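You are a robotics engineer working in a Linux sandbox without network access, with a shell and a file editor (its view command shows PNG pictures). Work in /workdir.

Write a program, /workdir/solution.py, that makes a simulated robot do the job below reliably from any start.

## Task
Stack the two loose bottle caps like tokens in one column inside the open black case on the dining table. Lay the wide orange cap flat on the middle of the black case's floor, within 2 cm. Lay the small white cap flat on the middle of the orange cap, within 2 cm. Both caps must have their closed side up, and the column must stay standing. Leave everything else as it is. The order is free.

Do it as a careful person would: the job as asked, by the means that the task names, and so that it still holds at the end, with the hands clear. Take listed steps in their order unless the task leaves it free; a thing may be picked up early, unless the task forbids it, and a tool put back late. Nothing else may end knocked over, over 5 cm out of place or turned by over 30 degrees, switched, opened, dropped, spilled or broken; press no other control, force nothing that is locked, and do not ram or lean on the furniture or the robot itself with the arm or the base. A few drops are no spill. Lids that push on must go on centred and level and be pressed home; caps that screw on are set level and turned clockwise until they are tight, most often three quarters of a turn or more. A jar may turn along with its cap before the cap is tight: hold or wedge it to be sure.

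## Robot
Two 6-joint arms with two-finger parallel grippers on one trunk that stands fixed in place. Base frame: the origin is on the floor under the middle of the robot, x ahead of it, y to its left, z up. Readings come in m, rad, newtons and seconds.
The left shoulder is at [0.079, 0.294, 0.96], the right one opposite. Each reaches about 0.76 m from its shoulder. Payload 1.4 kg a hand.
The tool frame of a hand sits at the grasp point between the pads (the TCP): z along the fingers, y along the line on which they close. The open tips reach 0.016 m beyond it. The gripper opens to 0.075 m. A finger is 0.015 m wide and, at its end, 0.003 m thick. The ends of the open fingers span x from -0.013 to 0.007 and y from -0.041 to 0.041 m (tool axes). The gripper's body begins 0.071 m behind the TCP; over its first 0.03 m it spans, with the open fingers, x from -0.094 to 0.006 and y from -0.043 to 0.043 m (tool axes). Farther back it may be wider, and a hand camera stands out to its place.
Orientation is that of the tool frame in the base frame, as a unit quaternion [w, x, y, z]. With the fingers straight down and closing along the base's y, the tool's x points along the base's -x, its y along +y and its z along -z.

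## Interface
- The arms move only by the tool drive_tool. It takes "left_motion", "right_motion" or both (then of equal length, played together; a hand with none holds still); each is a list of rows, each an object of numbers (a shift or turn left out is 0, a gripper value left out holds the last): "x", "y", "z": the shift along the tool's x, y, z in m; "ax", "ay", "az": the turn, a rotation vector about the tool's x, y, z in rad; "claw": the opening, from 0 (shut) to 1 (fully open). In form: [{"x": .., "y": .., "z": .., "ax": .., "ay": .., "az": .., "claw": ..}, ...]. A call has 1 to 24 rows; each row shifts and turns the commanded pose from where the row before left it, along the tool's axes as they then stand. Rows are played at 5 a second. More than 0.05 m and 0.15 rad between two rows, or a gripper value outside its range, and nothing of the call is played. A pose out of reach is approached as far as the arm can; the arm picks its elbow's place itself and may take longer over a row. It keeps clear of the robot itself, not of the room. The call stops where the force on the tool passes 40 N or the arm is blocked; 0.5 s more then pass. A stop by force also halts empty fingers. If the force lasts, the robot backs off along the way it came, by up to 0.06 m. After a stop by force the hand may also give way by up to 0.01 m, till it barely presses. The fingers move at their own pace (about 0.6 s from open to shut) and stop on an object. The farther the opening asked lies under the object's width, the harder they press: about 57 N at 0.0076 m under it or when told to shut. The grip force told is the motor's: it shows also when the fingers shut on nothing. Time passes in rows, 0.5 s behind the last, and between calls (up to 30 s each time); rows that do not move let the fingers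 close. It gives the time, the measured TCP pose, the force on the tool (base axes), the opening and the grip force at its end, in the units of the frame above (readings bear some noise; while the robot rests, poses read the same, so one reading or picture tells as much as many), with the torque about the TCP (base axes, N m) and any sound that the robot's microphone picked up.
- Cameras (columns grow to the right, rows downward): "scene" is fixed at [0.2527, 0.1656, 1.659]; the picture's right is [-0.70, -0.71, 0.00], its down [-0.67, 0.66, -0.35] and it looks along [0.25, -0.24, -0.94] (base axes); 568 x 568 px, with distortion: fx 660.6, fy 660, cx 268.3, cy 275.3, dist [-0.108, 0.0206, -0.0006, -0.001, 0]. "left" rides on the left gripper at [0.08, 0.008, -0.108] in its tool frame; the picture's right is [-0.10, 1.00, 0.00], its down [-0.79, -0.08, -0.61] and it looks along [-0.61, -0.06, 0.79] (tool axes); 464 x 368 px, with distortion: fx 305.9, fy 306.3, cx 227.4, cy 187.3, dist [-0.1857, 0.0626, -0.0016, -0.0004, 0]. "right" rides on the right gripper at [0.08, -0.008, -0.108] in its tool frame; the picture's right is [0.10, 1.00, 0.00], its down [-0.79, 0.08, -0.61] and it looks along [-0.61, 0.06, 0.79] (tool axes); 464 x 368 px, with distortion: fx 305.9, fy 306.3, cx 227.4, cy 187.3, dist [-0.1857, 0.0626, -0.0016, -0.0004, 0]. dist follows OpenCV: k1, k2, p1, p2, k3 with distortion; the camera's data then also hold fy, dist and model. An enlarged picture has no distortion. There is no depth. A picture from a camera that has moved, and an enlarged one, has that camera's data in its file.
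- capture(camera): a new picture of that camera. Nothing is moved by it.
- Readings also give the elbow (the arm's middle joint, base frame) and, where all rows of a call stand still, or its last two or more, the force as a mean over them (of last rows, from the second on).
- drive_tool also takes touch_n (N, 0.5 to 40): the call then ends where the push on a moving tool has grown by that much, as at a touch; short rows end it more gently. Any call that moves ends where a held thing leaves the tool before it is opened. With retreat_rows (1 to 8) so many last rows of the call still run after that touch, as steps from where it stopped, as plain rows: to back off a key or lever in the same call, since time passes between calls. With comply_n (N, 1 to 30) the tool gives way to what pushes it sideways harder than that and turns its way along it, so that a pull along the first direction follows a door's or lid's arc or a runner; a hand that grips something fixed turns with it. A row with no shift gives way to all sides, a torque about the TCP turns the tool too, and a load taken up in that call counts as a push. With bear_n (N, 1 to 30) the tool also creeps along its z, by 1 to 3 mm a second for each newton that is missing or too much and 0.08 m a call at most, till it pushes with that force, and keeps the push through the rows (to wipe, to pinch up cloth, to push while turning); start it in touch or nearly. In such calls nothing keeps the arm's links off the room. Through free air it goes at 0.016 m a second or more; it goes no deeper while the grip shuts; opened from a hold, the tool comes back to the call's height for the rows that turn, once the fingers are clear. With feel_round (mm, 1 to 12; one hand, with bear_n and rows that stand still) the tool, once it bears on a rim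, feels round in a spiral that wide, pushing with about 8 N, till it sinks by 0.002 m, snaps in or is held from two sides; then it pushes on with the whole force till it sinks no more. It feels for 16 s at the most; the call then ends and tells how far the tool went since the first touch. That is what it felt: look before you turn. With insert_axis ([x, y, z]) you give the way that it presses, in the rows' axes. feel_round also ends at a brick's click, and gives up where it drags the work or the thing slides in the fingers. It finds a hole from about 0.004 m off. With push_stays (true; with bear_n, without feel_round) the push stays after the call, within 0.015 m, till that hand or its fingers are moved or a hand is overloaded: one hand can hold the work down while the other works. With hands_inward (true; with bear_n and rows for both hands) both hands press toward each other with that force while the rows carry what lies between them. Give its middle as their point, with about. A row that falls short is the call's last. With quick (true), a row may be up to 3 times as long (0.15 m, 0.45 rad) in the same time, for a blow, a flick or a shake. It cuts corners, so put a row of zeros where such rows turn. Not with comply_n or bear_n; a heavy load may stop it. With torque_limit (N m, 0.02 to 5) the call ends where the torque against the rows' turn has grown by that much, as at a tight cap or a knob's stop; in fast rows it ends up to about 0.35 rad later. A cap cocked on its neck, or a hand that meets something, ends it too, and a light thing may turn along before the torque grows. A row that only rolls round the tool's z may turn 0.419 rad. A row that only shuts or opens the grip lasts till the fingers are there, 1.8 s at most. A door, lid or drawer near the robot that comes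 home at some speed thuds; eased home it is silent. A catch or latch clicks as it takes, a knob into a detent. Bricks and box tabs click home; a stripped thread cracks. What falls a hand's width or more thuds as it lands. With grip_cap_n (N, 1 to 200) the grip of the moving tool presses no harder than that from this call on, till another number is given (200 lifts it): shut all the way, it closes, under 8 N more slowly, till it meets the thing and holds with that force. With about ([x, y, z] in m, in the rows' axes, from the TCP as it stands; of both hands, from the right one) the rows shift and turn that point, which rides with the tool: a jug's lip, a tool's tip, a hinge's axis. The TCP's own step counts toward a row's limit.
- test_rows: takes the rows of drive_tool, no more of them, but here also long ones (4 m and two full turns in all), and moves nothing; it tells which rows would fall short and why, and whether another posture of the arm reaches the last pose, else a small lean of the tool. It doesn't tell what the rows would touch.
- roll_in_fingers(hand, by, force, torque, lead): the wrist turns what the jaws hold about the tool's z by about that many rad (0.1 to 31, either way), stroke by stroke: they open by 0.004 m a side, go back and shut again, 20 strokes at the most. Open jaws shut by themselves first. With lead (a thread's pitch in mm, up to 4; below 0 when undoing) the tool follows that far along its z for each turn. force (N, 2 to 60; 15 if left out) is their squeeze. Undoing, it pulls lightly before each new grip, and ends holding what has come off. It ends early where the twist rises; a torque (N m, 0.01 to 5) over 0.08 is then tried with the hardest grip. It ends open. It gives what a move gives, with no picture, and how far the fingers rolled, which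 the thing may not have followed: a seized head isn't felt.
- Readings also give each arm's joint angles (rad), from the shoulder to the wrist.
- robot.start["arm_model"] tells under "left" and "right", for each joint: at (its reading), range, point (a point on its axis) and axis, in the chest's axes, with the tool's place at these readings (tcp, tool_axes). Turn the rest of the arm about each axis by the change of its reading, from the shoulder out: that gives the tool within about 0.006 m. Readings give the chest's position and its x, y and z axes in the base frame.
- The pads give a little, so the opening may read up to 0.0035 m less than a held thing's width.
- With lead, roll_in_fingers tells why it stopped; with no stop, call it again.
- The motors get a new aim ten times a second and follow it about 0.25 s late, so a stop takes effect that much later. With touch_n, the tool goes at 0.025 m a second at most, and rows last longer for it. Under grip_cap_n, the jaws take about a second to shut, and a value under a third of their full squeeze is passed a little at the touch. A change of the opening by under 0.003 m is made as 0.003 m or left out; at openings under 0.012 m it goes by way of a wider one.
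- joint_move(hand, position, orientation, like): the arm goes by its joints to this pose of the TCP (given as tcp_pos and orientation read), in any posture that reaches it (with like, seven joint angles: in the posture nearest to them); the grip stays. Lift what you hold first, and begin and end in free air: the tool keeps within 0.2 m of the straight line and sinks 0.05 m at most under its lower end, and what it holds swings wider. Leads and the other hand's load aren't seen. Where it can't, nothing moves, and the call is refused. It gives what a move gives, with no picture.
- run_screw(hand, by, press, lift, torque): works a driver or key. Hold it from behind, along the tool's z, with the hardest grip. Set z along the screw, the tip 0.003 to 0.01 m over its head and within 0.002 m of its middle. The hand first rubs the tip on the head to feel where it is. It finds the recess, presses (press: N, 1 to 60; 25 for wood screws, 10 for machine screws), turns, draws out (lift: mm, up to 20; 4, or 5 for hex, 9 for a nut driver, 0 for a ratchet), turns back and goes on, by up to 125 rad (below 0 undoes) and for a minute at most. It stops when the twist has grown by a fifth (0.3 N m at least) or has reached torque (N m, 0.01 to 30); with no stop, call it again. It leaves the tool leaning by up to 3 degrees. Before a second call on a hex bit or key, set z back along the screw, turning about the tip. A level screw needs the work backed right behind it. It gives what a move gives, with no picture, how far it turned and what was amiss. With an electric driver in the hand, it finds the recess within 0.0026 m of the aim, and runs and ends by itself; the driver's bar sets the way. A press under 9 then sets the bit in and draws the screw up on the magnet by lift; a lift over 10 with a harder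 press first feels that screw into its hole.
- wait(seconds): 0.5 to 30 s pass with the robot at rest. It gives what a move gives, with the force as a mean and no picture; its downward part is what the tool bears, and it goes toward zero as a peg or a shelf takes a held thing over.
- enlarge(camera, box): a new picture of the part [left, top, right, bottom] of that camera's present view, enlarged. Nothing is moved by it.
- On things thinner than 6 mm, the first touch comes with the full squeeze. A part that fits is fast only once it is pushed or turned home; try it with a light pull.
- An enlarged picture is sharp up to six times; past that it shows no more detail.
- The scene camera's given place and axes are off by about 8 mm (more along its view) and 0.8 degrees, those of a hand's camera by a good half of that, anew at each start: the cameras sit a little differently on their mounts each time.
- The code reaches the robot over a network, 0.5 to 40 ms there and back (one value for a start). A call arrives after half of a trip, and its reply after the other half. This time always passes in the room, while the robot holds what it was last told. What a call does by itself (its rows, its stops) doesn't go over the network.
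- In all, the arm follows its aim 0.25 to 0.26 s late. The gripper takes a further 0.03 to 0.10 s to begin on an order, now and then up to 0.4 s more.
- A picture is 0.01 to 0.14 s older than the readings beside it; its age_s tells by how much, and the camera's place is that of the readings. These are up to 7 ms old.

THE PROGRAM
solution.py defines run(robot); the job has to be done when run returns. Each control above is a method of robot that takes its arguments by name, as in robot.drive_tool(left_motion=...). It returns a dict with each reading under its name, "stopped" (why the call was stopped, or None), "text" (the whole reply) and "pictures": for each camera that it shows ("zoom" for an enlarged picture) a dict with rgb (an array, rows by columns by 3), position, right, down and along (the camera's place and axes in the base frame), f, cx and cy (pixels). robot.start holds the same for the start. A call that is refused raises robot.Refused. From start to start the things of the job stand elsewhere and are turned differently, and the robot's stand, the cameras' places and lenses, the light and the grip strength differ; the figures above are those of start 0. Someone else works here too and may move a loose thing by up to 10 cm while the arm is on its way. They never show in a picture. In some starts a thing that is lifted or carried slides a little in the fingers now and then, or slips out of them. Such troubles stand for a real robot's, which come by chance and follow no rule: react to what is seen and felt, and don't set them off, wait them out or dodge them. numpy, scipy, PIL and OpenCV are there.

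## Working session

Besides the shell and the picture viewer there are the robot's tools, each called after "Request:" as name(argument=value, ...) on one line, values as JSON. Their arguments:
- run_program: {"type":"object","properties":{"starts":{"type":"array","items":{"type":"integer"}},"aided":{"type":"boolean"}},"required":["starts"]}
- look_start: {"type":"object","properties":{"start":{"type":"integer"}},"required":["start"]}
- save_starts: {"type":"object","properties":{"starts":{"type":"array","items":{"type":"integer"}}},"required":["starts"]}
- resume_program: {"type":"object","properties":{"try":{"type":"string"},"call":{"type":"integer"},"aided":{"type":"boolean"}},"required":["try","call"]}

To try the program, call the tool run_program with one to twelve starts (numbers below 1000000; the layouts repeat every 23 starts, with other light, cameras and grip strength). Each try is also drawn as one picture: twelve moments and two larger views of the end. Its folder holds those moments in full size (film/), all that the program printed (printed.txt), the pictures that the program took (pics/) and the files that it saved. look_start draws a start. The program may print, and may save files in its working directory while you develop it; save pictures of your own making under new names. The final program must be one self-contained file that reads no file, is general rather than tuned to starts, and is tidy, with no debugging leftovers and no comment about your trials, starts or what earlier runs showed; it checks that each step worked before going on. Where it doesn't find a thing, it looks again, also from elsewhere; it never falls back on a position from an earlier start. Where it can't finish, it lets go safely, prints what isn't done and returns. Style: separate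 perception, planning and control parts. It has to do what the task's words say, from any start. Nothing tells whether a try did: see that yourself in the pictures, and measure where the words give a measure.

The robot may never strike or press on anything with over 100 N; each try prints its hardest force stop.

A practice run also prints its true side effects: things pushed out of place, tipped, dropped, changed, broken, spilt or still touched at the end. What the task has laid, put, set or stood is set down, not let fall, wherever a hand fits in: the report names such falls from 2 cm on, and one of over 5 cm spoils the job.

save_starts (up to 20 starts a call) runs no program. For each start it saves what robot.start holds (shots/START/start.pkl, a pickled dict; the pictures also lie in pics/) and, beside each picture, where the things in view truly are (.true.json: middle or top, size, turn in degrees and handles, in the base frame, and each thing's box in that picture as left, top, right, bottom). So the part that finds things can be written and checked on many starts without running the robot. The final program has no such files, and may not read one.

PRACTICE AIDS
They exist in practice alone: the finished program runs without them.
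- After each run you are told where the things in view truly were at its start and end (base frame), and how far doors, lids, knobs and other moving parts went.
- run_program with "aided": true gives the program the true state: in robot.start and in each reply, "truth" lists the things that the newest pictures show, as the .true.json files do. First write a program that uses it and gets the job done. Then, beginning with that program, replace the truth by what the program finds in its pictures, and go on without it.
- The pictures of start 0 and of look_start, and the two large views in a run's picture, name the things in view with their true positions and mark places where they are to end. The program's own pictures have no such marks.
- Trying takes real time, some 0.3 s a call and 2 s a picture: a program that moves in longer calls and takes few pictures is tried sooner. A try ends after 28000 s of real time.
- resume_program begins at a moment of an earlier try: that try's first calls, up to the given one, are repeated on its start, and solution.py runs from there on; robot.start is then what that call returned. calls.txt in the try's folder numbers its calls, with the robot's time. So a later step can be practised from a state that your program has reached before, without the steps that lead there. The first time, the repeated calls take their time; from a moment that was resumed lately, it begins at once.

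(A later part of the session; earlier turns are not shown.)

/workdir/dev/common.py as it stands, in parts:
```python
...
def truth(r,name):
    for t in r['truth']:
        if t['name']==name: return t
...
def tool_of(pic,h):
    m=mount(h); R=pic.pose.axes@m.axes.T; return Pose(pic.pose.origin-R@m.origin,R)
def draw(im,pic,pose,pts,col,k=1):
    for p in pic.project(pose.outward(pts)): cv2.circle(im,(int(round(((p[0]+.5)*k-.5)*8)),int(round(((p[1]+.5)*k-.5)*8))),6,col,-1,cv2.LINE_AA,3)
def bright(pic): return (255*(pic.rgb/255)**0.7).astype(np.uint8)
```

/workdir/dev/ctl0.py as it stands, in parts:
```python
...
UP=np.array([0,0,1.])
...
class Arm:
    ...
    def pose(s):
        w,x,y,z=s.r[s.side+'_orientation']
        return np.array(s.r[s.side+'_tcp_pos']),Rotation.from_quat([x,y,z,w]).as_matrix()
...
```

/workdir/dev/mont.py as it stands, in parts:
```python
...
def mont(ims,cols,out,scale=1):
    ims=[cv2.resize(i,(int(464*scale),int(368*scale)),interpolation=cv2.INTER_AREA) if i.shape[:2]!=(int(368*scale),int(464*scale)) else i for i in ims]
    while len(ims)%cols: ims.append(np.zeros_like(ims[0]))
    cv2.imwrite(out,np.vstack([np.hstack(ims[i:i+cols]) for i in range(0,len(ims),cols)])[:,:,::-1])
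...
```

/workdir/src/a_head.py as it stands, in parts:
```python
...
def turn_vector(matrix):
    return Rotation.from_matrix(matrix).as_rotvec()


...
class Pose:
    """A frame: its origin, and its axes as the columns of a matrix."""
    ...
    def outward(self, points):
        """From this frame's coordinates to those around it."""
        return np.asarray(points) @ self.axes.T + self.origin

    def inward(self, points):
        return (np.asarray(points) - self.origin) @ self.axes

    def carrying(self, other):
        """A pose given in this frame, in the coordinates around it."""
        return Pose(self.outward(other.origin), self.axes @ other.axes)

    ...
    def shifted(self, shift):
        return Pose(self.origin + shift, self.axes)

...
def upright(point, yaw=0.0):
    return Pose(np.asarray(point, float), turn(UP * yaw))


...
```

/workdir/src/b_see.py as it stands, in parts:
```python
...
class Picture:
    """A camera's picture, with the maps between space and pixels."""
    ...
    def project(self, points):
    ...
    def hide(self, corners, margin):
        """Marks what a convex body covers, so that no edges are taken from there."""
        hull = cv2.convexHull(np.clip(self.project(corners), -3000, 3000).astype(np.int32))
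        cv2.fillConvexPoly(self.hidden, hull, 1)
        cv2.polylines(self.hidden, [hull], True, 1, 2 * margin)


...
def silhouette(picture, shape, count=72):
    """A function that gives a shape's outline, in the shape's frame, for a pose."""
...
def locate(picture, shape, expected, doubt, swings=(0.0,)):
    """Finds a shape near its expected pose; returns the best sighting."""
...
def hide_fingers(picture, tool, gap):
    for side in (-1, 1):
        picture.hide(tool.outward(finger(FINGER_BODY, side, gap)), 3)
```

```bash
cd /workdir && cat src/b_see.py
```

```text
# =============================================================================
# Perception
# =============================================================================

class Picture:
    """A camera's picture, with the maps between space and pixels."""

    def __init__(self, data):
        self.rgb = np.asarray(data["rgb"], np.float32)
        axes = np.column_stack([data["right"], data["down"], data["along"]])
        self.pose = Pose(np.array(data["position"], float), Rotation.from_matrix(axes).as_matrix())
        self.focal = np.array([data["f"], data.get("fy", data["f"])], float)
        self.centre = np.array([data["cx"], data["cy"]], float)
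        self.dist = np.array(data.get("dist", np.zeros(5)), float)
        self.size = np.array(self.rgb.shape[1::-1])
        self.hidden = np.zeros(self.rgb.shape[:2], np.uint8)
        self.logs = np.log(cv2.GaussianBlur(self.rgb, (0, 0), 0.8) + 15.0)

    def project(self, points):
        local = self.pose.inward(np.atleast_2d(points))
        x, y = (local[:, :2] / np.maximum(local[:, 2:], 0.01)).T
        k1, k2, p1, p2, k3 = self.dist
        r2 = x * x + y * y
        radial = 1 + r2 * (k1 + r2 * (k2 + r2 * k3))
        bent = np.c_[x * radial + 2 * p1 * x * y + p2 * (r2 + 2 * x * x),
                     y * radial + p1 * (r2 + 2 * y * y) + 2 * p2 * x * y]
        return bent * self.focal + self.centre

    def on_plane(self, pixels, z):
        """Where the pixels' rays meet a level plane; NaN where they do not."""
        bent = (np.atleast_2d(pixels) - self.centre) / self.focal
        flat = cv2.undistortPoints(bent[:, None], np.eye(3), self.dist)[:, 0]
        rays = np.c_[flat, np.ones(len(flat))] @ self.pose.axes.T
        fall = np.where(rays[:, 2] < -0.02, rays[:, 2], np.nan)
        return self.pose.origin + rays * ((z - self.pose.origin[2]) / fall)[:, None]

    def scale(self, point):
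        """Pixels per metre at a point."""
        return self.focal[0] / max(self.pose.inward(point)[2], 0.01)

    def shows(self, pixels):
        """Which pixels lie in the picture and are not hidden."""
        inside = np.all((pixels > 3) & (pixels < self.size - 4), axis=1)
        column, row = np.clip(np.rint(pixels), 0, self.size - 1).astype(int).T
        return inside & (self.hidden[row, column] == 0)

    def hide(self, corners, margin):
        """Marks what a convex body covers, so that no edges are taken from there."""
        hull = cv2.convexHull(np.clip(self.project(corners), -3000, 3000).astype(np.int32))
        cv2.fillConvexPoly(self.hidden, hull, 1)
        cv2.polylines(self.hidden, [hull], True, 1, 2 * margin)


def sample(image, pixels):
    """An image's values at an (n, m, 2) array of pixels."""
    pixels = np.ascontiguousarray(pixels, np.float32)
    return cv2.remap(image, pixels, None, cv2.INTER_LINEAR, borderMode=cv2.BORDER_REPLICATE)


# ---- Colour cues: higher on the thing than around it, whatever the light ----

def orange_cue(logs):
    return logs[..., 0] - logs[..., 2]


def white_cue(logs):
    return 0.5 * (logs[..., 1] - 2.5 * (logs[..., 0] - logs[..., 1]))


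def black_cue(logs):
    top = logs.max(axis=-1)
    return -0.7 * (top + 1.5 * (top - logs.min(axis=-1)))


CUES = {ORANGE: orange_cue, WHITE: white_cue, CASE: black_cue}
CUE_STEP = 0.05             # a cue's fall per pixel at a clear edge


# ---- Fitting outlines to edges ----

@dataclass(frozen=True, eq=False)
class Sighting:
    pose: Pose
    support: float          # the share of the visible outline that lies on an edge
    visible: float          # the share of the outline that is in view


def spread_along(ring, lengths, count):
    """Evenly spread points on a polyline, and the line's direction at each."""
    ends = np.cumsum(lengths)
    marks = (np.arange(count) + 0.5) / count * ends[-1]
    piece = np.searchsorted(ends, marks)
    steps = np.diff(ring, axis=0)[piece]
    left = (ends[piece] - marks) / lengths[piece]
    return ring[piece + 1] - steps * left[:, None], steps


def silhouette(picture, shape, count=72):
    """A function that gives a shape's outline, in the shape's frame, for a pose."""
    corners = shape.corners

    def outline(pose):
        local = picture.pose.inward(pose.outward(corners))
        flat = local[:, :2] / np.maximum(local[:, 2:], 0.01)
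        hull = cv2.convexHull(flat.astype(np.float32), returnPoints=False).ravel()
        hull = np.r_[hull, hull[0]]
        return spread_along(corners[hull], np.linalg.norm(np.diff(flat[hull], axis=0), axis=1), count)
    return outline


def traced(picture, pose, points, steps):
    """An outline's pixels and outward normals."""
    pixels = picture.project(pose.outward(points))
    along = picture.project(pose.outward(points + 0.01 * steps)) - pixels
    along /= np.linalg.norm(along, axis=1, keepdims=True) + 1e-12
    return pixels, np.c_[along[:, 1], -along[:, 0]]


def profiles(image, pixels, normals, reach):
    """The image across the outline, in half pixels from inside to outside."""
    offsets = np.arange(-2 * reach, 2 * reach + 1) / 2
    lines = pixels[:, None] + offsets[None, :, None] * normals[:, None]
    sideways = (normals[:, ::-1] * [1, -1])[:, None]
    return offsets, sum(sample(image, lines + side * sideways) for side in (-1, 0, 1)) / 3


def steepest_fall(offsets, values, reach):
    """For each profile, where it falls most steeply near its middle, and by how much a pixel."""
    fall = (values[:, :-4] - values[:, 4:]) / 2
    offsets = offsets[2:-2]
    nearness = np.where(np.abs(offsets) <= reach, np.exp(-0.5 * (offsets / reach) ** 2), 0.0)
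    rows = np.arange(len(fall))
    best = np.clip(np.argmax(fall * nearness, axis=1), 2, len(offsets) - 3)
    best += np.argmax([fall[rows, best + step] for step in (-1, 0, 1)], axis=0) - 1
    before, peak, after = (fall[rows, best + step] for step in (-1, 0, 1))
    between = np.clip((after - before) / np.maximum(2 * (2 * peak - before - after), 1e-9), -1, 1)
    return offsets[best] + between / 2, peak


def cue_edges(cue_image, pixels, normals, reach):
    offsets, values = profiles(cue_image, pixels, normals, reach + 2)
    shift, fall = steepest_fall(offsets, values, reach)
    return shift, np.clip(fall / CUE_STEP, 0, 1)


def colour_edges(picture, pixels, normals):
    """Finds edges finely, by the colours that meet at each point."""
    offsets, colours = profiles(picture.rgb, pixels, normals, 4)
    contrast = colours[:, :4].mean(axis=1) - colours[:, -4:].mean(axis=1)
    size = np.linalg.norm(contrast, axis=1)
    values = np.einsum("nmc,nc->nm", colours, contrast / (size[:, None] + 1e-6))
    return steepest_fall(offsets, values, 2)[0], np.clip(size / 20, 0, 1)


def fit_outline(picture, cue_image, outline, start, prior, doubt):
    """Moves a pose till its outline lies on the picture's edges.

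    doubt holds how far the pose may lie from the prior: along x, y, z and about them.
    """
    pose, doubt = start, np.asarray(doubt, float)
    for reach in (7, 5, 4, 3, 2, 0, 0):
        points, steps = outline(pose)
        pixels, normals = traced(picture, pose, points, steps)
        shift, weight = (cue_edges(cue_image, pixels, normals, reach) if reach
                         else colour_edges(picture, pixels, normals))
        weight = weight * picture.shows(pixels)
        places = pose.outward(points)
        motions = [*np.eye(3), *(np.cross(axis, places - pose.origin) for axis in np.eye(3))]
        slopes = np.column_stack([np.sum((picture.project(places + 1e-5 * motion) - pixels) * normals, axis=1)
                                  for motion in motions]) / 1e-5
        astray = np.r_[pose.origin - prior.origin, turn_vector(pose.axes @ prior.axes.T)]
        change = np.zeros(6)
        for _ in range(4):
            trust = weight / (1 + ((shift - slopes @ change) / max(0.4 * reach, 0.6)) ** 2) ** 2
            change = np.linalg.solve(slopes.T @ (slopes * trust[:, None]) + np.diag(doubt ** -2),
                                     slopes.T @ (trust * shift) - astray / doubt ** 2)
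        pose = pose.turned(change[3:]).shifted(change[:3])
    pixels, normals = traced(picture, pose, *outline(pose))
    shift, weight = cue_edges(cue_image, pixels, normals, 3)
    shown = picture.shows(pixels)
    on_edge = shown & (np.abs(shift) < 1.5) & (weight > 0.4)
    return Sighting(pose, on_edge.sum() / max(shown.sum(), 1), shown.mean())


def best_shifts(picture, cue_image, outline, poses, reach, count):
    """Slides each pose's outline over the picture and returns the best placed poses."""
    smooth = cv2.GaussianBlur(cue_image, (0, 0), 1.3)
    slope = np.dstack([cv2.Sobel(smooth, cv2.CV_32F, *order) / 8 for order in ((1, 0), (0, 1))])
    slope[picture.hidden > 0] = 0
    pad = 2 * reach + 1
    slope = np.pad(slope, ((pad, pad), (pad, pad), (0, 0)))
    found = []
    for pose in poses:
        pixels, normals = traced(picture, pose, *outline(pose))
        score = np.zeros((reach + 1, reach + 1), np.float32)
        for (column, row), normal in zip(np.rint(pixels).astype(int) + pad - reach, normals):
            if 0 <= column < slope.shape[1] - pad and 0 <= row < slope.shape[0] - pad:
                window = slope[row:row + pad:2, column:column + pad:2]
                score += np.clip(window @ (-normal / CUE_STEP).astype(np.float32), -1, 1)
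        row, column = np.unravel_index(np.argmax(score), score.shape)
        camera = picture.pose
        right, down = (2 * np.array([column, row]) - reach) / picture.scale(pose.origin)
        found.append((score[row, column], pose.shifted(camera.axes @ [right, down, 0.0])))
    return [pose for _, pose in sorted(found, key=lambda entry: -entry[0])[:count]]


def nearer_and_farther(picture, pose, depth, count):
    ray = pose.origin - picture.pose.origin
    return [pose.shifted(ray / np.linalg.norm(ray) * step) for step in np.linspace(-depth, depth, count)]


def locate(picture, shape, expected, doubt, swings=(0.0,)):
    """Finds a shape near its expected pose; returns the best sighting."""
    cue_image = CUES[shape](picture.logs)
    outline = silhouette(picture, shape, 120 if shape is CASE else 72)
    reach = int(np.clip(2.5 * doubt[0] * picture.scale(expected.origin), 8, 90))
    poses = [pose for swing in swings
             for pose in nearer_and_farther(picture, expected.turned(UP * swing), 1.5 * doubt[2], 5)]
    fits = [fit_outline(picture, cue_image, outline, start, Pose(expected.origin, start.axes), doubt)
            for start in best_shifts(picture, cue_image, outline, poses, reach, 3)]
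    return max(fits, key=lambda fit: fit.support * np.sqrt(fit.visible))


# ---- The fingers as the hand's camera sees them ----

# One finger in the tool's frame, with y counted from its pad.
FINGER_OUTLINE = np.array([[-0.0197, 0.0005, 0.0005], [-0.0062, 0.0, 0.0155], [0.0047, 0.0, 0.0160],
                           [0.0045, 0.0027, 0.0168], [0.0053, 0.0073, -0.0107], [0.0056, 0.0125, -0.0230]])
FINGER_BODY = np.array([[0.005, 0.0, 0.017], [-0.007, 0.0, 0.017], [0.005, 0.003, 0.017],
                        [0.006, 0.021, -0.044], [0.006, 0.026, -0.065], [0.006, 0.024, -0.085],
                        [0.006, 0.0, -0.085], [-0.09, 0.0, -0.075]])


def finger(points, side, gap):
    return (points + [0.0, gap / 2, 0.0]) * [1, side, 1]


def find_fingers(picture, shut_picture, tool, gap):
    """Where the tool truly is, going by the fingertips that leave the picture's sides on shutting."""
    lengths = np.linalg.norm(np.diff(FINGER_OUTLINE, axis=0), axis=1) * [0.6, 1, 3, 1, 0.6]
    halves = [spread_along(finger(FINGER_OUTLINE, side, gap)[::-side], lengths[::-side], 36) for side in (-1, 1)]
    points, steps = (np.vstack(parts) for parts in zip(*halves))

    def outline(_):
        return points, -steps
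    change = picture.logs - shut_picture.logs
    change = np.linalg.norm(change - np.median(change), axis=-1)
    cue_image = cv2.GaussianBlur(np.minimum(change, 0.4), (0, 0), 0.7)
    starts = best_shifts(picture, cue_image, outline, nearer_and_farther(picture, tool, 0.012, 9), 24, 2)
    doubt = [0.01] * 3 + [0.006] * 3
    return max((fit_outline(picture, cue_image, outline, start, tool, doubt) for start in starts),
               key=lambda fit: fit.support)


def hide_fingers(picture, tool, gap):
    for side in (-1, 1):
        picture.hide(tool.outward(finger(FINGER_BODY, side, gap)), 3)
```

```bash
cd /workdir && cat dev/common.py dev/ctl0.py dev/p7.py dev/t1.py dev/mont.py
```

```text
import sys,pickle,glob,json,time
sys.path.insert(0,'/workdir/dev')
from mont import mont
for f in ('a_head','b_see'): exec(open(f'/workdir/src/{f}.py').read())
np.set_printoptions(precision=1,suppress=True,linewidth=220)
def truth(r,name):
    for t in r['truth']:
        if t['name']==name: return t
def mount(h):
    s=1 if h=='left' else -1
    ax=np.array([[-0.0973*s,0.9953,0],[-0.787,-0.077*s,-0.612],[-0.6092,-0.0596*s,0.7908]]).T
    return Pose(np.array([0.0799,0.0079*s,-0.1075]),Rotation.from_matrix(ax).as_matrix())
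def tool_of(pic,h):
    m=mount(h); R=pic.pose.axes@m.axes.T; return Pose(pic.pose.origin-R@m.origin,R)
def draw(im,pic,pose,pts,col,k=1):
    for p in pic.project(pose.outward(pts)): cv2.circle(im,(int(round(((p[0]+.5)*k-.5)*8)),int(round(((p[1]+.5)*k-.5)*8))),6,col,-1,cv2.LINE_AA,3)
def bright(pic): return (255*(pic.rgb/255)**0.7).astype(np.uint8)
import numpy as np, pickle, cv2
from scipy.spatial.transform import Rotation
np.set_printoptions(precision=4,suppress=True,linewidth=200)
UP=np.array([0,0,1.])
def turn(v): return cv2.Rodrigues(np.asarray(v,float))[0]
def turn_of(R): return Rotation.from_matrix(R).as_rotvec()
def level(h): return np.array([np.cos(h),np.sin(h),0.])
def tool_axes(heading,lean):
    u=level(heading); z=np.sin(lean)*u-np.cos(lean)*UP; x=-np.cos(lean)*u-np.sin(lean)*UP
    return np.column_stack([x,np.cross(z,x),z])
JO=[0,1,3,4,5,6]
class ArmModel:
    def __init__(s,m,chest):
        s.zero=np.array(m['at'])[JO]; s.range=np.array(m['range'])[JO]
        s.points=np.array(m['point'])[JO]+chest; a=np.array(m['axis'])[JO]; s.axes=a/np.linalg.norm(a,axis=1,keepdims=True)
        s.tcp=np.array(m['tcp'])+chest; s.tool=Rotation.from_matrix(np.array(m['tool_axes']).T).as_matrix()
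        s.base=s.points[0]
    def chain(s,q):
        R=np.eye(3); t=np.zeros(3); P=[];A=[]
        for p,a,d in zip(s.points,s.axes,q-s.zero):
            P.append(R@p+t); A.append(R@a)
            S=turn(a*d); t=t+R@(p-S@p); R=R@S
        return R@s.tcp+t,R@s.tool,np.array(P),np.array(A)
    def forward(s,q): return s.chain(q)[:2]
    def inverse(s,p,R,q=None):
        q=s.zero.copy() if q is None else q.copy()
        lo=s.range[:,0]+0.02; hi=s.range[:,1]-0.02; lo[2]=0.30
        for _ in range(40):
            a,B,P,A=s.chain(q); e=np.r_[p-a,0.2*cv2.Rodrigues(R@B.T)[0].ravel()]
            if np.linalg.norm(e)<1e-5: return q
            Jm=np.vstack([np.cross(A,a-P).T,0.2*A.T])
            d=np.linalg.solve(Jm.T@Jm+1e-6*np.eye(6),Jm.T@e)
            q=np.clip(q+d*min(1,0.4/np.abs(d).max()),lo,hi)
        return None
    def bearing(s,p): return np.arctan2(p[1]-s.base[1],p[0]-s.base[0])
PLAY=np.array([5,6,6,7,4,4])*1e-3
class Arm:
    def __init__(s,robot,side):
        s.robot=robot; s.side=side; s.r=robot.start
        s.model=ArmModel(robot.start['arm_model'][side],np.array(robot.start['chest position']))
        s.aim=s.q.copy(); s.slack=np.zeros(6); s.log=[]
    @property
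    def q(s): return np.array(s.r[s.side+'_joint angles'])[JO]
    @property
    def pose(s):
        w,x,y,z=s.r[s.side+'_orientation']
        return np.array(s.r[s.side+'_tcp_pos']),Rotation.from_quat([x,y,z,w]).as_matrix()
    def play(s,aim,step=0.04,**kw):
        p0,R0=s.model.forward(s.aim); p1,R1=s.model.forward(aim); rv=turn_of(R0.T@R1)
        n=int(max(1,np.ceil(np.linalg.norm(p1-p0)/step),np.ceil(np.linalg.norm(rv)/0.12)))
        rows=[]; q=s.aim; q0=s.q
        for i in range(n):
            Rc=R0@turn(rv*i/n)
            rows.append(dict(zip(('x','y','z','ax','ay','az'),map(float,np.r_[Rc.T@(p1-p0)/n,rv/n]))))
            q2=s.model.inverse(p0+(p1-p0)*(i+1)/n,R0@turn(rv*(i+1)/n),q)
            if q2 is None: print('PATH IK FAIL',i,n); continue
            s.slack=np.clip(s.slack+q2-q,-PLAY,PLAY); q=q2
        for i in range(0,n,24): s.r=s.robot.drive_tool(**{s.side+'_motion':rows[i:i+24]},**kw)
        s.log.append((s.aim.copy(),aim.copy(),q0,s.q,s.slack.copy()))
        s.aim=aim
        if s.r['stopped'] or 'out of reach' in s.r['text']:
            print('STOP',s.r['stopped'],[l for l in s.r['text'].split('\n') if 'reach' in l]); s.aim=s.q; s.slack[:]=0
    def go(s,p,R,tol=0.0015,tries=4,step=0.04):
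        goal=s.model.inverse(p,R,s.q); assert goal is not None,('unreachable',p)
        errs=[]
        for k in range(tries):
            e=goal-s.q; mv=np.abs(e)>0.0012
            s.play(s.aim+mv*(e+np.sign(e)*PLAY-s.slack),step)
            errs.append(np.round((s.pose[0]-p)*1000,1).tolist())
            if np.linalg.norm(s.pose[0]-p)<tol: break
        print(s.side,'t',s.r['t'],'go',p,errs,s.r[s.side+'_wrist_force'],s.r[s.side+'_finger_gap'])
    def grip(s,gap,**kw):
        s.r=s.robot.drive_tool(**{s.side+'_motion':[{'claw':gap/0.075}]+[{}if 0 else {'x':0.}]*3},**kw)
        print('grip',s.r[s.side+'_finger_gap'],s.r[s.side+'_grip_force'],s.r['stopped'])
def truth(r,name):
    for t in r['truth']:
        if t['name']==name: return np.array(t.get('centre',t.get('top')))
def run(robot):
    import sys; sys.stdout=open('out.txt','w')
    PLAY[:]=np.array([4,11,7,6,4,4])*1e-3
    arms={h:Arm(robot,h) for h in ('left','right')}
    shots=[]
    def shoot(cam,tag):
        r=robot.capture(camera=cam); r['tag']=tag; r['cam']=cam; shots.append(r); return r
    def park(a):
        h=0.7 if a.side=='left' else -0.7
        a.go(np.r_[a.model.base[:2],1.0]+0.28*level(h),tool_axes(h,np.radians(25)),tries=1)
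    def need(a,p):
        for l in range(20,52):
            if all(a.model.inverse(p+UP*dz+0.012*level(a.model.bearing(p)),tool_axes(a.model.bearing(p),np.radians(l))) is not None for dz in (0.01,0.065)): return l
        return 99
    try:
        for a in arms.values(): park(a)
        for name,dest,H in (('detergent bottle cap','black case',0.02),('lotion bottle cap','detergent bottle cap',0.018)):
            r=shoot('scene','survey')
            src=truth(r,name); dst=truth(r,dest)
            if dst is None: dst=truth(robot.start,dest)
            if dest!='black case': dst=dst+UP*0.01
            src=src-UP*H/2
            lean,side=min((max(need(a,src),need(a,dst)),h) for h,a in arms.items())
            print('PLAN',name,side,lean,src,dst)
            if lean>47: return
            lean=max(lean+1,22)
            a=arms[side]; lean=np.radians(lean)
            hd=a.model.bearing(src); u=level(hd); T=tool_axes(hd,lean)
            g=src+UP*0.020-u*0.005
            a.go(g-u*0.12+UP*0.12,T,tries=1); shoot(side,'far '+name)
            a.go(g-u*0.04+UP*0.06,T,tries=1); r=shoot(side,'view '+name)
            s2=truth(r,name)
            if s2 is not None and np.linalg.norm(s2-UP*H/2-src)>0.003: print('MOVED',s2); g+=s2-UP*H/2-src
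            a.go(g+UP*0.03,T); shoot(side,'hover '+name)
            a.go(g,T); shoot(side,'grasp '+name)
            a.grip(0,grip_cap_n=20); r=shoot(side,'shut '+name); print('cap',truth(r,name),'tcp',a.pose[0])
            a.go(g+UP*0.05,T,tries=1,step=0.02); r=shoot(side,'lifted '+name); c=truth(r,name); print('cap',c,'tcp',a.pose[0])
            hd=a.model.bearing(dst); u=level(hd); T=tool_axes(hd,lean)
            g=dst+UP*0.022-u*0.005; hi=np.r_[g[:2],0.835]
            a.go(hi-u*0.12,T,tries=1,step=0.025); r=shoot(side,'carry '+name); print('cap',truth(r,name),'tcp',a.pose[0])
            a.go(hi-u*0.06,T,tries=1,step=0.025); r=shoot(side,'near '+name); print('cap',truth(r,name),'tcp',a.pose[0]); shoot('scene','nearscene')
            a.go(hi,T,tries=2,step=0.025); r=shoot(side,'above '+name); c=truth(r,name); print('cap',c,'tcp',a.pose[0])
            if c is None or np.linalg.norm(c-a.pose[0])>0.04: print('LOST'); a.grip(0.075); park(a); shoot('scene','end'); return
            d2=truth(r,dest)
            if d2 is not None and np.linalg.norm(d2[:2]-dst[:2])>0.004: print('DEST MOVED',d2); dst[:2]=d2[:2]; a.go(np.r_[dst[:2],0.835],T); r=shoot(side,'above '+name); c=truth(r,name)
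            g=a.pose[0]+dst-(c-UP*H/2)
            a.go(g+UP*0.012,T,tries=1,step=0.02); r=shoot(side,'low '+name); print('cap',truth(r,name),'tcp',a.pose[0])
            goal=a.model.inverse(g+UP*0.012,T,a.q)
            for dz in range(8,-13,-4):
                nxt=a.model.inverse(g+UP*dz/1000,T,goal); e=nxt-goal; goal=nxt
                a.play(a.aim+e)
                print(dz,(a.pose[0]-g)*1000,a.r[side+'_wrist_force'],truth(a.r,name))
                if a.pose[0][2]-g[2]<0.001 and a.pose[0][2]-g[2]>dz/1000+0.004: break
            r=shoot(side,'down '+name); print('cap',truth(r,name),'tcp',a.pose[0])
            nxt=a.model.inverse(g,T,goal); a.play(a.aim+nxt-goal); print('relief',(a.pose[0]-g)*1000)
            a.grip(a.r[side+'_finger_gap']+0.014); print('open',(a.pose[0]-g)*1000); shoot(side,'open '+name)
            a.go(np.r_[g[:2]-0.02*u[:2],0.85],T,tries=1,step=0.02); a.grip(0.075); shoot(side,'left '+name)
            a.go(np.r_[g[:2]-0.15*u[:2],0.92],T,tries=1)
            park(a)
        shoot('scene','end')
    finally:
        pickle.dump(dict(shots=shots,log={h:a.log for h,a in arms.items()},start=robot.start),open('log.pkl','wb'))
        sys.stdout.flush(); sys.stdout=sys.__stdout__
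exec(open('/workdir/dev/common.py').read())
allo=[];ims=[];cal={}
for d in sorted(glob.glob('runs/009_*'))+['runs/006_start0']:
    L=pickle.load(open(d+'/log.pkl','rb')); o={}
    S=L['shots']
    for s,s2 in zip(S,S[1:]):
        if s['tag'].split()[0]=='grasp':
            pic=Picture(s['pictures'][s['cam']]); T=tool_of(pic,s['cam']); f=find_fingers(pic,Picture(s2['pictures'][s['cam']]),T,0.075)
            o.setdefault(s['cam'],[]).append(np.r_[T.inward(f.pose.origin)*1000,f.support*100])
            if (d,s['cam']) not in cal or cal[d,s['cam']][1]<f.support: cal[d,s['cam']]=(T.seeing(f.pose).origin,f.support,T.seeing(f.pose).axes)
            if s['tag'].startswith('grasp lot'):
                im=bright(pic); 
                for sd in(-1,1): draw(im,pic,f.pose,spread_along(finger(FINGER_OUTLINE,sd,.075),np.ones(5),25)[0],(0,255,0))
                hide_fingers(pic,f.pose,.075); cs,_=cv2.findContours(pic.hidden,cv2.RETR_LIST,cv2.CHAIN_APPROX_NONE); cv2.drawContours(im,cs,-1,(255,0,255),1); ims.append(im)
    for h,v in o.items(): print(d[5:],h,*v); allo.append(v[-1])
print(np.mean(allo,0),np.std(allo,0))
pickle.dump(cal,open('dev/cal.pkl','wb'))
mont(ims[:6],3,'dev/v.png')
import sys,pickle,cv2,numpy as np
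def mont(ims,cols,out,scale=1):
    ims=[cv2.resize(i,(int(464*scale),int(368*scale)),interpolation=cv2.INTER_AREA) if i.shape[:2]!=(int(368*scale),int(464*scale)) else i for i in ims]
    while len(ims)%cols: ims.append(np.zeros_like(ims[0]))
    cv2.imwrite(out,np.vstack([np.hstack(ims[i:i+cols]) for i in range(0,len(ims),cols)])[:,:,::-1])
if __name__=='__main__':
    L=pickle.load(open(sys.argv[1]+'/log.pkl','rb'))
    ims=[cv2.putText(s['pictures'][s['cam']]['rgb'].copy(),s['tag'][:14],(5,360),0,0.8,(255,255,0),2) for s in L['shots'] if s['cam']!='scene' and s['tag'].split()[0] not in ('shut','down','hover','near')]
    mont(ims,5,'dev/v.png',0.72)
```

```bash
cd /workdir && python dev/mont.py runs/009_start1 && python - <<'E'
import pickle
L=pickle.load(open('runs/009_start1/log.pkl','rb'))
s=L['shots'][2]
print(s.keys(), s['tag']); print(s['truth']); print({k:v for k,v in s['pictures'][s['cam']].items() if k!='rgb'})
print(L['start'].keys())
E
cat shots/0/pics/*scene*.true.json | head -c 2500; nproc
```

```text
dict_keys(['stopped', 'text', 'taken', 'truth', 'pictures', 'tag', 'cam']) view detergent bottle cap
[{'name': 'detergent bottle cap', 'centre': [0.361, 0.063, 0.77], 'size': [0.045, 0.045, 0.02], 'yaw': -45.0, 'tilt': 0, 'foot_top_z': [0.76, 0.78]}, {'name': 'black case', 'top': [0.654, -0.051, 0.764], 'size': [0.147, 0.117], 'yaw': -146.0}, {'name': 'lotion bottle cap', 'centre': [0.432, 0.134, 0.769], 'size': [0.029, 0.029, 0.018], 'yaw': -45.0, 'tilt': 0, 'foot_top_z': [0.76, 0.778]}, {'name': 'aa battery', 'centre': [0.312, 0.155, 0.767], 'size': [0.05, 0.014, 0.015], 'yaw': -45.0, 'tilt': 0, 'foot_top_z': [0.76, 0.774]}, {'name': 'plastic carrier bag', 'centre': [0.347, 0.564, 0.806], 'corners': [[0.509, 0.603, 0.817], [0.34, 0.753, 0.831], [0.177,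 0.544, 0.831], [0.336, 0.391, 0.801]], 'top_z': 0.86}, {'name': 'storage case', 'centre': [0.654, -0.051, 0.779], 'size': [0.153, 0.123, 0.038], 'yaw': -146.0, 'tilt': 0, 'foot_top_z': [0.76, 0.797]}, {'name': 'overshoe pouch', 'centre': [0.554, 0.378, 0.769], 'size': [0.187, 0.217, 0.015], 'yaw': -105.0, 'tilt': 2, 'foot_top_z': [0.759, 0.78]}, {'name': 'striped dish sponge', 'centre': [0.595, 0.578, 0.779], 'corners': [[0.649, 0.626, 0.778], [0.575, 0.648, 0.778], [0.541, 0.53, 0.773], [0.616, 0.507, 0.772]], 'top_z': 0.791}, {'name': 'shower cap sachet', 'centre': [0.59, 0.601, 0.77], 'size': [0.146, 0.141, 0.006], 'yaw': -71.0, 'tilt': 2, 'foot_top_z': [0.764, 0.776]}, {'name': 'dust mask sachet', 'centre': [0.618, 0.523, 0.763], 'size': [0.152, 0.175, 0.006], 'yaw': -63.0, 'tilt': 0, 'foot_top_z': [0.76, 0.766]}]
{'position': array([ 0.2529, -0.0758,  0.8638]), 'right': array([-0.811 ,  0.5818, -0.0621]), 'down': array([0.0456, 0.1686, 0.9847]), 'along': array([ 0.5832,  0.7957, -0.1633]), 'f': 305.9, 'cx': 227.4, 'cy': 187.3, 'fy': 306.3, 'dist': array([-0.1857,  0.0626, -0.0016, -0.0004,  0.    ]), 'model': 'radial', 'age_s': 0.018}
dict_keys(['stopped', 'text', 't', 'left_tcp_pos', 'left_orientation', 'left_wrist_force', 'left_ft_torque', 'left_finger_gap', 'left_grip_force', 'left_joint angles', 'left_elbow', 'right_tcp_pos', 'right_orientation', 'right_wrist_force', 'right_ft_torque', 'right_finger_gap', 'right_grip_force', 'right_joint angles', 'right_elbow', 'chest position', 'chest axes', 'truth', 'pictures', 'arm_model'])
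{"time_s": 0.0, "things": [{"name": "detergent bottle cap", "centre": [0.439, 0.043, 0.77], "size": [0.045, 0.045, 0.02], "yaw": -45.0, "tilt": 0, "foot_top_z": [0.76, 0.78], "box": [220, 334, 254, 369]}, {"name": "black case", "top": [0.639, -0.076, 0.764], "size": [0.147, 0.117], "yaw": -163.0}, {"name": "lotion bottle cap", "centre": [0.51, 0.114, 0.769], "size": [0.029, 0.029, 0.018], "yaw": -45.0, "tilt": 0, "foot_top_z": [0.76, 0.778], "box": [152, 339, 175, 363]}, {"name": "aa battery", "centre": [0.39, 0.135, 0.767], "size": [0.05, 0.014, 0.015], "yaw": -45.0, "tilt": 0, "foot_top_z": [0.76, 0.774], "box": [207, 406, 220, 434]}, {"name": "plastic carrier bag", "centre": [0.524, 0.387, 0.806], "corners": [[0.686, 0.426, 0.817], [0.517, 0.576, 0.831], [0.354, 0.367, 0.831], [0.513, 0.214, 0.801]], "top_z": 0.86, "box": [-41, 373, 94, 582]}, {"name": "storage case", "centre": [0.639, -0.076, 0.779], "size": [0.153, 0.123, 0.038], "yaw": -163.0, "tilt": 0, "foot_top_z": [0.76, 0.797], "box": [133, 140, 267, 259]}, {"name": "overshoe pouch", "centre": [0.731, 0.201, 0.769], "size": [0.187, 0.217, 0.015], "yaw": -105.0, "tilt": 2, "foot_top_z": [0.759, 0.78], "box": [-42, 201, 106, 377]}]}2
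```

View /workdir/dev/v.png

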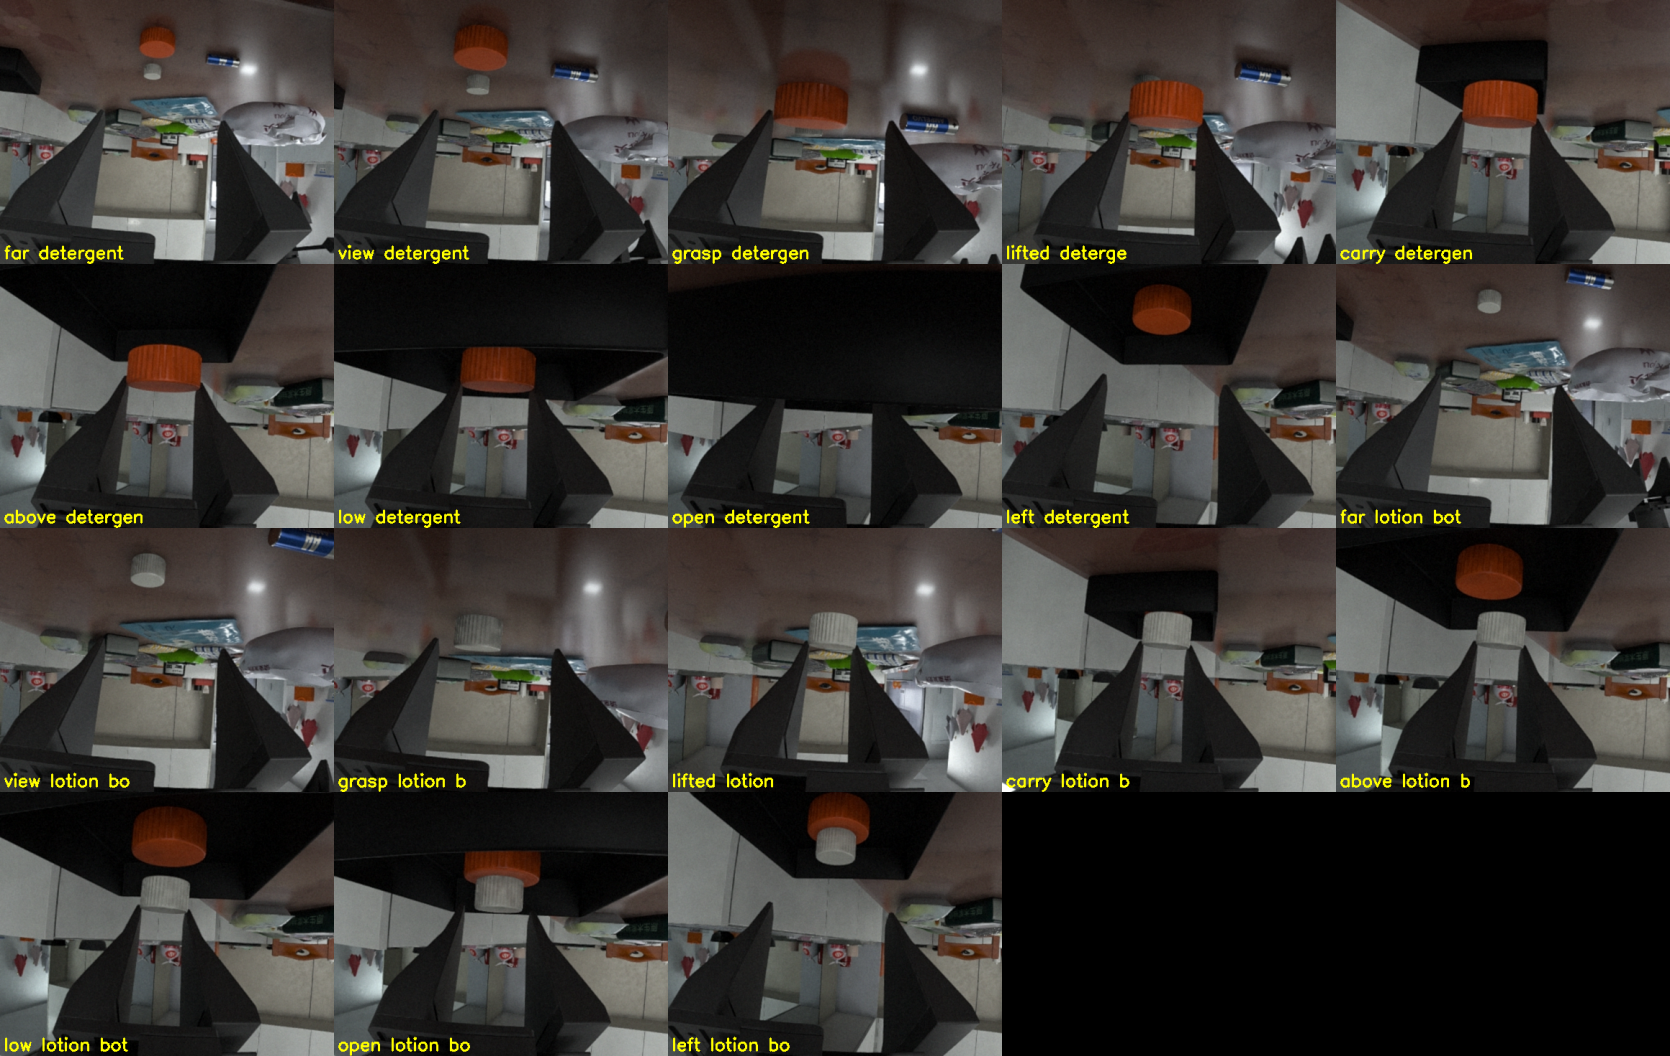

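```bash
cd /workdir && cat > dev/t2.py <<'E'
exec(open('/workdir/dev/common.py').read())
cal=pickle.load(open('dev/cal.pkl','rb'))
rng=np.random.default_rng(0)
NM={ORANGE:'detergent bottle cap',WHITE:'lotion bottle cap',CASE:'storage case'}
def tpose(s,shape):
    t=truth(s,NM[shape])
    if t is None: return None
    return upright(np.array(t['centre'])-UP*shape.height/2,np.radians(t['yaw']) if shape is CASE else 0)
def cases(tags,which):
    for d in sorted(glob.glob('runs/009_*'))+['runs/006_start0']:
        L=pickle.load(open(d+'/log.pkl','rb'))
        for s in L['shots']:
            if s['cam']=='scene' or (d,s['cam']) not in cal: continue
            tg=s['tag'].split()
            if tg[0] not in tags or not tg[1].startswith(which): continue
            pic=Picture(s['pictures'][s['cam']]); T=tool_of(pic,s['cam']); c=cal[d,s['cam']]
            T=T.carrying(Pose(c[0],c[2]))
            w=0.045 if tg[1].startswith('det') else 0.029
            gap=0.075 if tg[0] in('far','view','hover','grasp','left') else w+0.014 if tg[0]=='open' else w
            hide_fingers(pic,T,gap)
            yield d,s,pic,T,tg[0]
if __name__=='__main__':
    shape={'o':ORANGE,'w':WHITE,'c':CASE}[sys.argv[1]]; which=sys.argv[2]; tags=sys.argv[3].split(',')
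    ims=[]
    for d,s,pic,T,tag in cases(tags,which):
        tp=tpose(s,shape)
        if tp is None: print(d,tag,'no truth'); continue
        if shape is CASE and tag not in('left',):
            held=ORANGE if which.startswith('det') else WHITE
            pic.hide(T.outward([0,0,0.008])+held.corners*1.25-UP*0.013,3)
        ex=tp.shifted(rng.normal(0,0.005,3)*[1,1,0])
        t0=time.time(); f=locate(pic,shape,ex,[0.015,0.015,0.012,0.04,0.04,0.06 if shape is CASE else 1e-3]); t0=time.time()-t0
        e=pic.pose.inward(f.pose.origin)-pic.pose.inward(tp.origin)
        print(f'{d[9:]:8s} {tag:7s} sup {f.support:.2f} vis {f.visible:.2f} dist {pic.pose.inward(tp.origin)[2]*1000:4.0f} err(cam)',e*1000,'rot',np.degrees(turn_vector(f.pose.axes@tp.axes.T)),'tool',T.inward(f.pose.outward([0,0,shape.height/2]))*1000,f'{t0:.2f}s')
        im=bright(pic); k=1
        if shape is not CASE:
            c=pic.project(f.pose.outward([0,0,.01]))[0]; k=3
            im=cv2.resize(im,None,fx=3,fy=3,interpolation=cv2.INTER_CUBIC)
        draw(im,pic,f.pose,silhouette(pic,shape,40 if shape is not CASE else 120)(f.pose)[0],(0,255,0),k)
        if shape is not CASE: im=cv2.getRectSubPix(im,(464,368),tuple(c*3))
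        cv2.putText(im,f'{d[14:]} {tag} {f.support:.2f}',(5,360),0,0.9,(255,255,0),2); ims.append(im)
    mont(ims[:42],7 if len(ims)>24 else 6,'dev/v.png',0.55 if len(ims)>24 else 0.64)
E
python dev/t2.py o det far,view,hover,grasp
```

```text
start1   far     sup 1.00 vis 1.00 dist  286 err(cam) [ -7.5 -16.9  -5. ] rot [-2.7  1.7  0. ] tool [  2.4  -8.8 193.2] 0.03s
start1   view    sup 0.96 vis 1.00 dist  190 err(cam) [-13.4  -9.6  -3.7] rot [-2.5  2.  -0. ] tool [ 22.8 -16.5  90.7] 0.03s
start1   hover   sup 0.96 vis 1.00 dist  146 err(cam) [-12.5  -5.9  -3.2] rot [-2.7  2.1  0. ] tool [ 28.6 -11.8  39.7] 0.03s
start1   grasp   sup 0.97 vis 0.94 dist  142 err(cam) [-14.3  -4.5  -2.6] rot [-2.9  2.7  0. ] tool [  6.8 -12.8  18.2] 0.03s
start10  far     sup 1.00 vis 1.00 dist  304 err(cam) [16.6 19.9 12.3] rot [1.4 0.1 0. ] tool [-57.4  14.1 168.6] 0.02s
start10  view    sup 0.99 vis 1.00 dist  204 err(cam) [14.8 17.8 11.8] rot [ 1.1  1.7 -0. ] tool [-11.3  13.5  77.9] 0.02s
start10  hover   sup 0.94 vis 1.00 dist  156 err(cam) [16.5 16.5 10.2] rot [ 1.4  2.1 -0. ] tool [ 9.1 14.2 30.9] 0.02s
start10  grasp   sup 0.97 vis 0.85 dist  146 err(cam) [16.1 13.9 10.9] rot [ 1.9  2.6 -0. ] tool [-1.9 12.2 10.5] 0.03s
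start12  far     sup 0.99 vis 1.00 dist  294 err(cam) [ -2.2 -26.6  -0.2] rot [1.6 2.7 0. ] tool [  27.9 -139.4  203. ] 0.02s
start12  view    sup 0.99 vis 1.00 dist  294 err(cam) [ -2.2 -26.6  -0.2] rot [1.2 2.8 0. ] tool [  27.9 -139.3  202.9] 0.02s
start12  hover   sup 0.97 vis 1.00 dist  295 err(cam) [ -2.6 -26.7   0.2] rot [ 1.2  2.8 -0. ] tool [  25.9 -138.1  202.8] 0.02s
start12  grasp   sup 0.93 vis 1.00 dist  295 err(cam) [ -2.7 -26.9   0.8] rot [ 1.3  2.9 -0. ] tool [  25.4 -138.2  203.3] 0.02s
start14  far     sup 0.97 vis 1.00 dist  284 err(cam) [-12.6 -30.6  -4.8] rot [-2.3  2.9  0. ] tool [ 16.7 -19.1 199. ] 0.02s
start14  view    sup 0.99 vis 1.00 dist  194 err(cam) [-13.5 -20.4  -1.5] rot [-2.9  3.3 -0. ] tool [ 28.1 -12.9  97.7] 0.02s
start14  hover   sup 0.89 vis 1.00 dist  150 err(cam) [-12.7 -15.    0.6] rot [-3.   3.5 -0. ] tool [ 29.8 -14.3  45.7] 0.02s
start14  grasp   sup 0.99 vis 1.00 dist  143 err(cam) [-10.2 -13.9   3.7] rot [-3.1  3.4 -0. ] tool [  9.  -12.7  25.2] 0.02s
start18  far     sup 1.00 vis 1.00 dist  311 err(cam) [ 0.4 -1.3  8. ] rot [-0.6  0.7  0. ] tool [-66.8  -2.6 170.6] 0.02s
start18  view    sup 0.99 vis 1.00 dist  215 err(cam) [4.4 0.1 7.8] rot [-0.5  0.5  0. ] tool [-21.7   0.   82.9] 0.02s
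start18  hover   sup 1.00 vis 1.00 dist  165 err(cam) [7.1 1.7 7. ] rot [-0.5  0.2  0. ] tool [ 5.6  4.9 39.1] 0.02s
start18  grasp   sup 1.00 vis 1.00 dist  148 err(cam) [6.1 0.8 7.1] rot [-0.1  0.3  0. ] tool [-3.3  4.2 10.4] 0.02s
start2   far     sup 1.00 vis 1.00 dist  297 err(cam) [-1.2  2.7  3.7] rot [-0.9 -0.7 -0. ] tool [-39.1  -1.1 182. ] 0.02s
start2   view    sup 0.96 vis 1.00 dist  198 err(cam) [-2.   2.4  2.9] rot [-0.5 -1.  -0. ] tool [-0.6  4.1 85.7] 0.02s
start2   hover   sup 0.97 vis 1.00 dist  152 err(cam) [1.3 2.8 2.3] rot [-0.7 -1.1 -0. ] tool [11.6  4.6 35.7] 0.02s
start2   grasp   sup 0.96 vis 1.00 dist  143 err(cam) [1.5 2.6 0.1] rot [-0.8 -0.5  0. ] tool [-2.4  4.6 10.5] 0.03s
start3   far     sup 0.99 vis 1.00 dist  315 err(cam) [-14.  -14.7   4.2] rot [-2.5  0.5 -0. ] tool [-61.9 -15.7 179.5] 0.02s
start3   view    sup 0.97 vis 1.00 dist  211 err(cam) [-13.5  -9.3   2.7] rot [-3.1  0.6  0. ] tool [ -7.2 -11.5  88.5] 0.02s
start3   hover   sup 0.93 vis 1.00 dist  161 err(cam) [-9.9 -4.6  3.6] rot [-2.5  0.1  0. ] tool [12.9 -8.1 42.5] 0.02s
start3   grasp   sup 0.97 vis 1.00 dist  147 err(cam) [-8.5 -4.6  4.2] rot [-3.1 -0.1  0. ] tool [ 0.2 -6.9 14.7] 0.02s
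start4   far     sup 1.00 vis 1.00 dist  310 err(cam) [ -2.5 -16.9  -6.4] rot [-0.8  1.9  0. ] tool [-55.2  -5.7 173.1] 0.02s
start4   view    sup 1.00 vis 1.00 dist  216 err(cam) [ -5.1 -12.6  -7.8] rot [-0.9  1.4  0. ] tool [-9.3 -2.8 87.6] 0.02s
start4   hover   sup 0.94 vis 1.00 dist  164 err(cam) [-3.1 -9.5 -8.6] rot [-0.8  1.6  0. ] tool [13.4 -2.5 39.2] 0.03s
start4   grasp   sup 0.96 vis 1.00 dist  149 err(cam) [-5.8 -8.9 -8.4] rot [-0.9  2.3  0. ] tool [ 1.4 -4.1 10.4] 0.03s
start6   far     sup 0.97 vis 1.00 dist  312 err(cam) [-2.  -2.5  0.8] rot [-0.3  1.1 -0. ] tool [-68.5  -0.2 170.9] 0.02s
start6   view    sup 0.93 vis 1.00 dist  211 err(cam) [-3.  -1.1  0.3] rot [0.1 0.8 0. ] tool [-14.5  -0.7  84.2] 0.02s
start6   hover   sup 0.93 vis 1.00 dist  162 err(cam) [-0.9 -0.2 -0.1] rot [0.4 0.7 0. ] tool [ 7.6  1.2 39. ] 0.03s
start6   grasp   sup 0.93 vis 1.00 dist  147 err(cam) [-2.6 -0.8  0.1] rot [0.3 0.8 0. ] tool [-2.9  0.8 12. ] 0.03s
start7   far     sup 1.00 vis 1.00 dist  299 err(cam) [-2.3 -9.7  6.1] rot [-2.2  1.2  0. ] tool [-32.3  -6.7 184.2] 0.03s
start7   view    sup 0.94 vis 1.00 dist  204 err(cam) [-6.9 -5.8  7.4] rot [-2.3  0.4 -0. ] tool [ 4.8 -3.2 93.7] 0.02s
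start7   hover   sup 0.92 vis 1.00 dist  154 err(cam) [-5.3 -3.9  7.5] rot [-2.5  0.4 -0. ] tool [18.6 -4.5 42.1] 0.02s
start7   grasp   sup 0.96 vis 1.00 dist  148 err(cam) [-6.2 -3.1  8.7] rot [-2.5  0.5 -0. ] tool [-3.2 -5.4 17.9] 0.03s
start8   far     sup 0.99 vis 1.00 dist  278 err(cam) [ 6.1 18.4  0.3] rot [ 1.2 -1.4 -0. ] tool [-20.7   6.7 174.2] 0.02s
start8   view    sup 0.97 vis 1.00 dist  185 err(cam) [ 6.3 12.9 -1.8] rot [ 1.7 -1.9  0. ] tool [10.5  9.3 77.3] 0.02s
start8   hover   sup 0.99 vis 1.00 dist  145 err(cam) [ 6.8 11.5 -4.4] rot [ 1.6 -1.7  0. ] tool [12.8 10.  25.6] 0.02s
start8   grasp   sup 0.89 vis 0.86 dist  137 err(cam) [ 6.8  8.6 -5.8] rot [ 1.7 -2.  -0. ] tool [3.1 9.5 5.7] 0.03s
start9   far     sup 0.99 vis 1.00 dist  300 err(cam) [-0.2  0.1  5.2] rot [-1.1  0.5 -0. ] tool [-46.4  -1.7 177.6] 0.02s
start9   view    sup 0.96 vis 1.00 dist  202 err(cam) [-2.4  0.3  5.6] rot [-0.8  0.4 -0. ] tool [-1.8  1.  87.5] 0.02s
start9   hover   sup 0.93 vis 1.00 dist  154 err(cam) [-0.3  0.7  5.6] rot [-0.7 -0.  -0. ] tool [15.   1.1 40.4] 0.02s
start9   grasp   sup 0.96 vis 1.00 dist  144 err(cam) [-2.1  1.   4.1] rot [-1.   0.6 -0. ] tool [-1.9 -0.3 12.9] 0.02s
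start0   far     sup 1.00 vis 1.00 dist  302 err(cam) [ 2.3 -0.4  5.2] rot [1.  1.3 0. ] tool [-36.3   0.5 184.6] 0.02s
start0   view    sup 0.94 vis 1.00 dist  197 err(cam) [0.  0.9 5. ] rot [ 1.8  1.  -0. ] tool [ 5.   2.  83.4] 0.02s
start0   hover   sup 0.96 vis 1.00 dist  155 err(cam) [ 2.2 -0.1  3.3] rot [1.8 1.3 0. ] tool [17.5  3.  37.3] 0.02s
start0   grasp   sup 0.99 vis 1.00 dist  145 err(cam) [-0.7  0.1  2.6] rot [ 1.9  1.6 -0. ] tool [ 1.9  1.5 12.4] 0.02s
```

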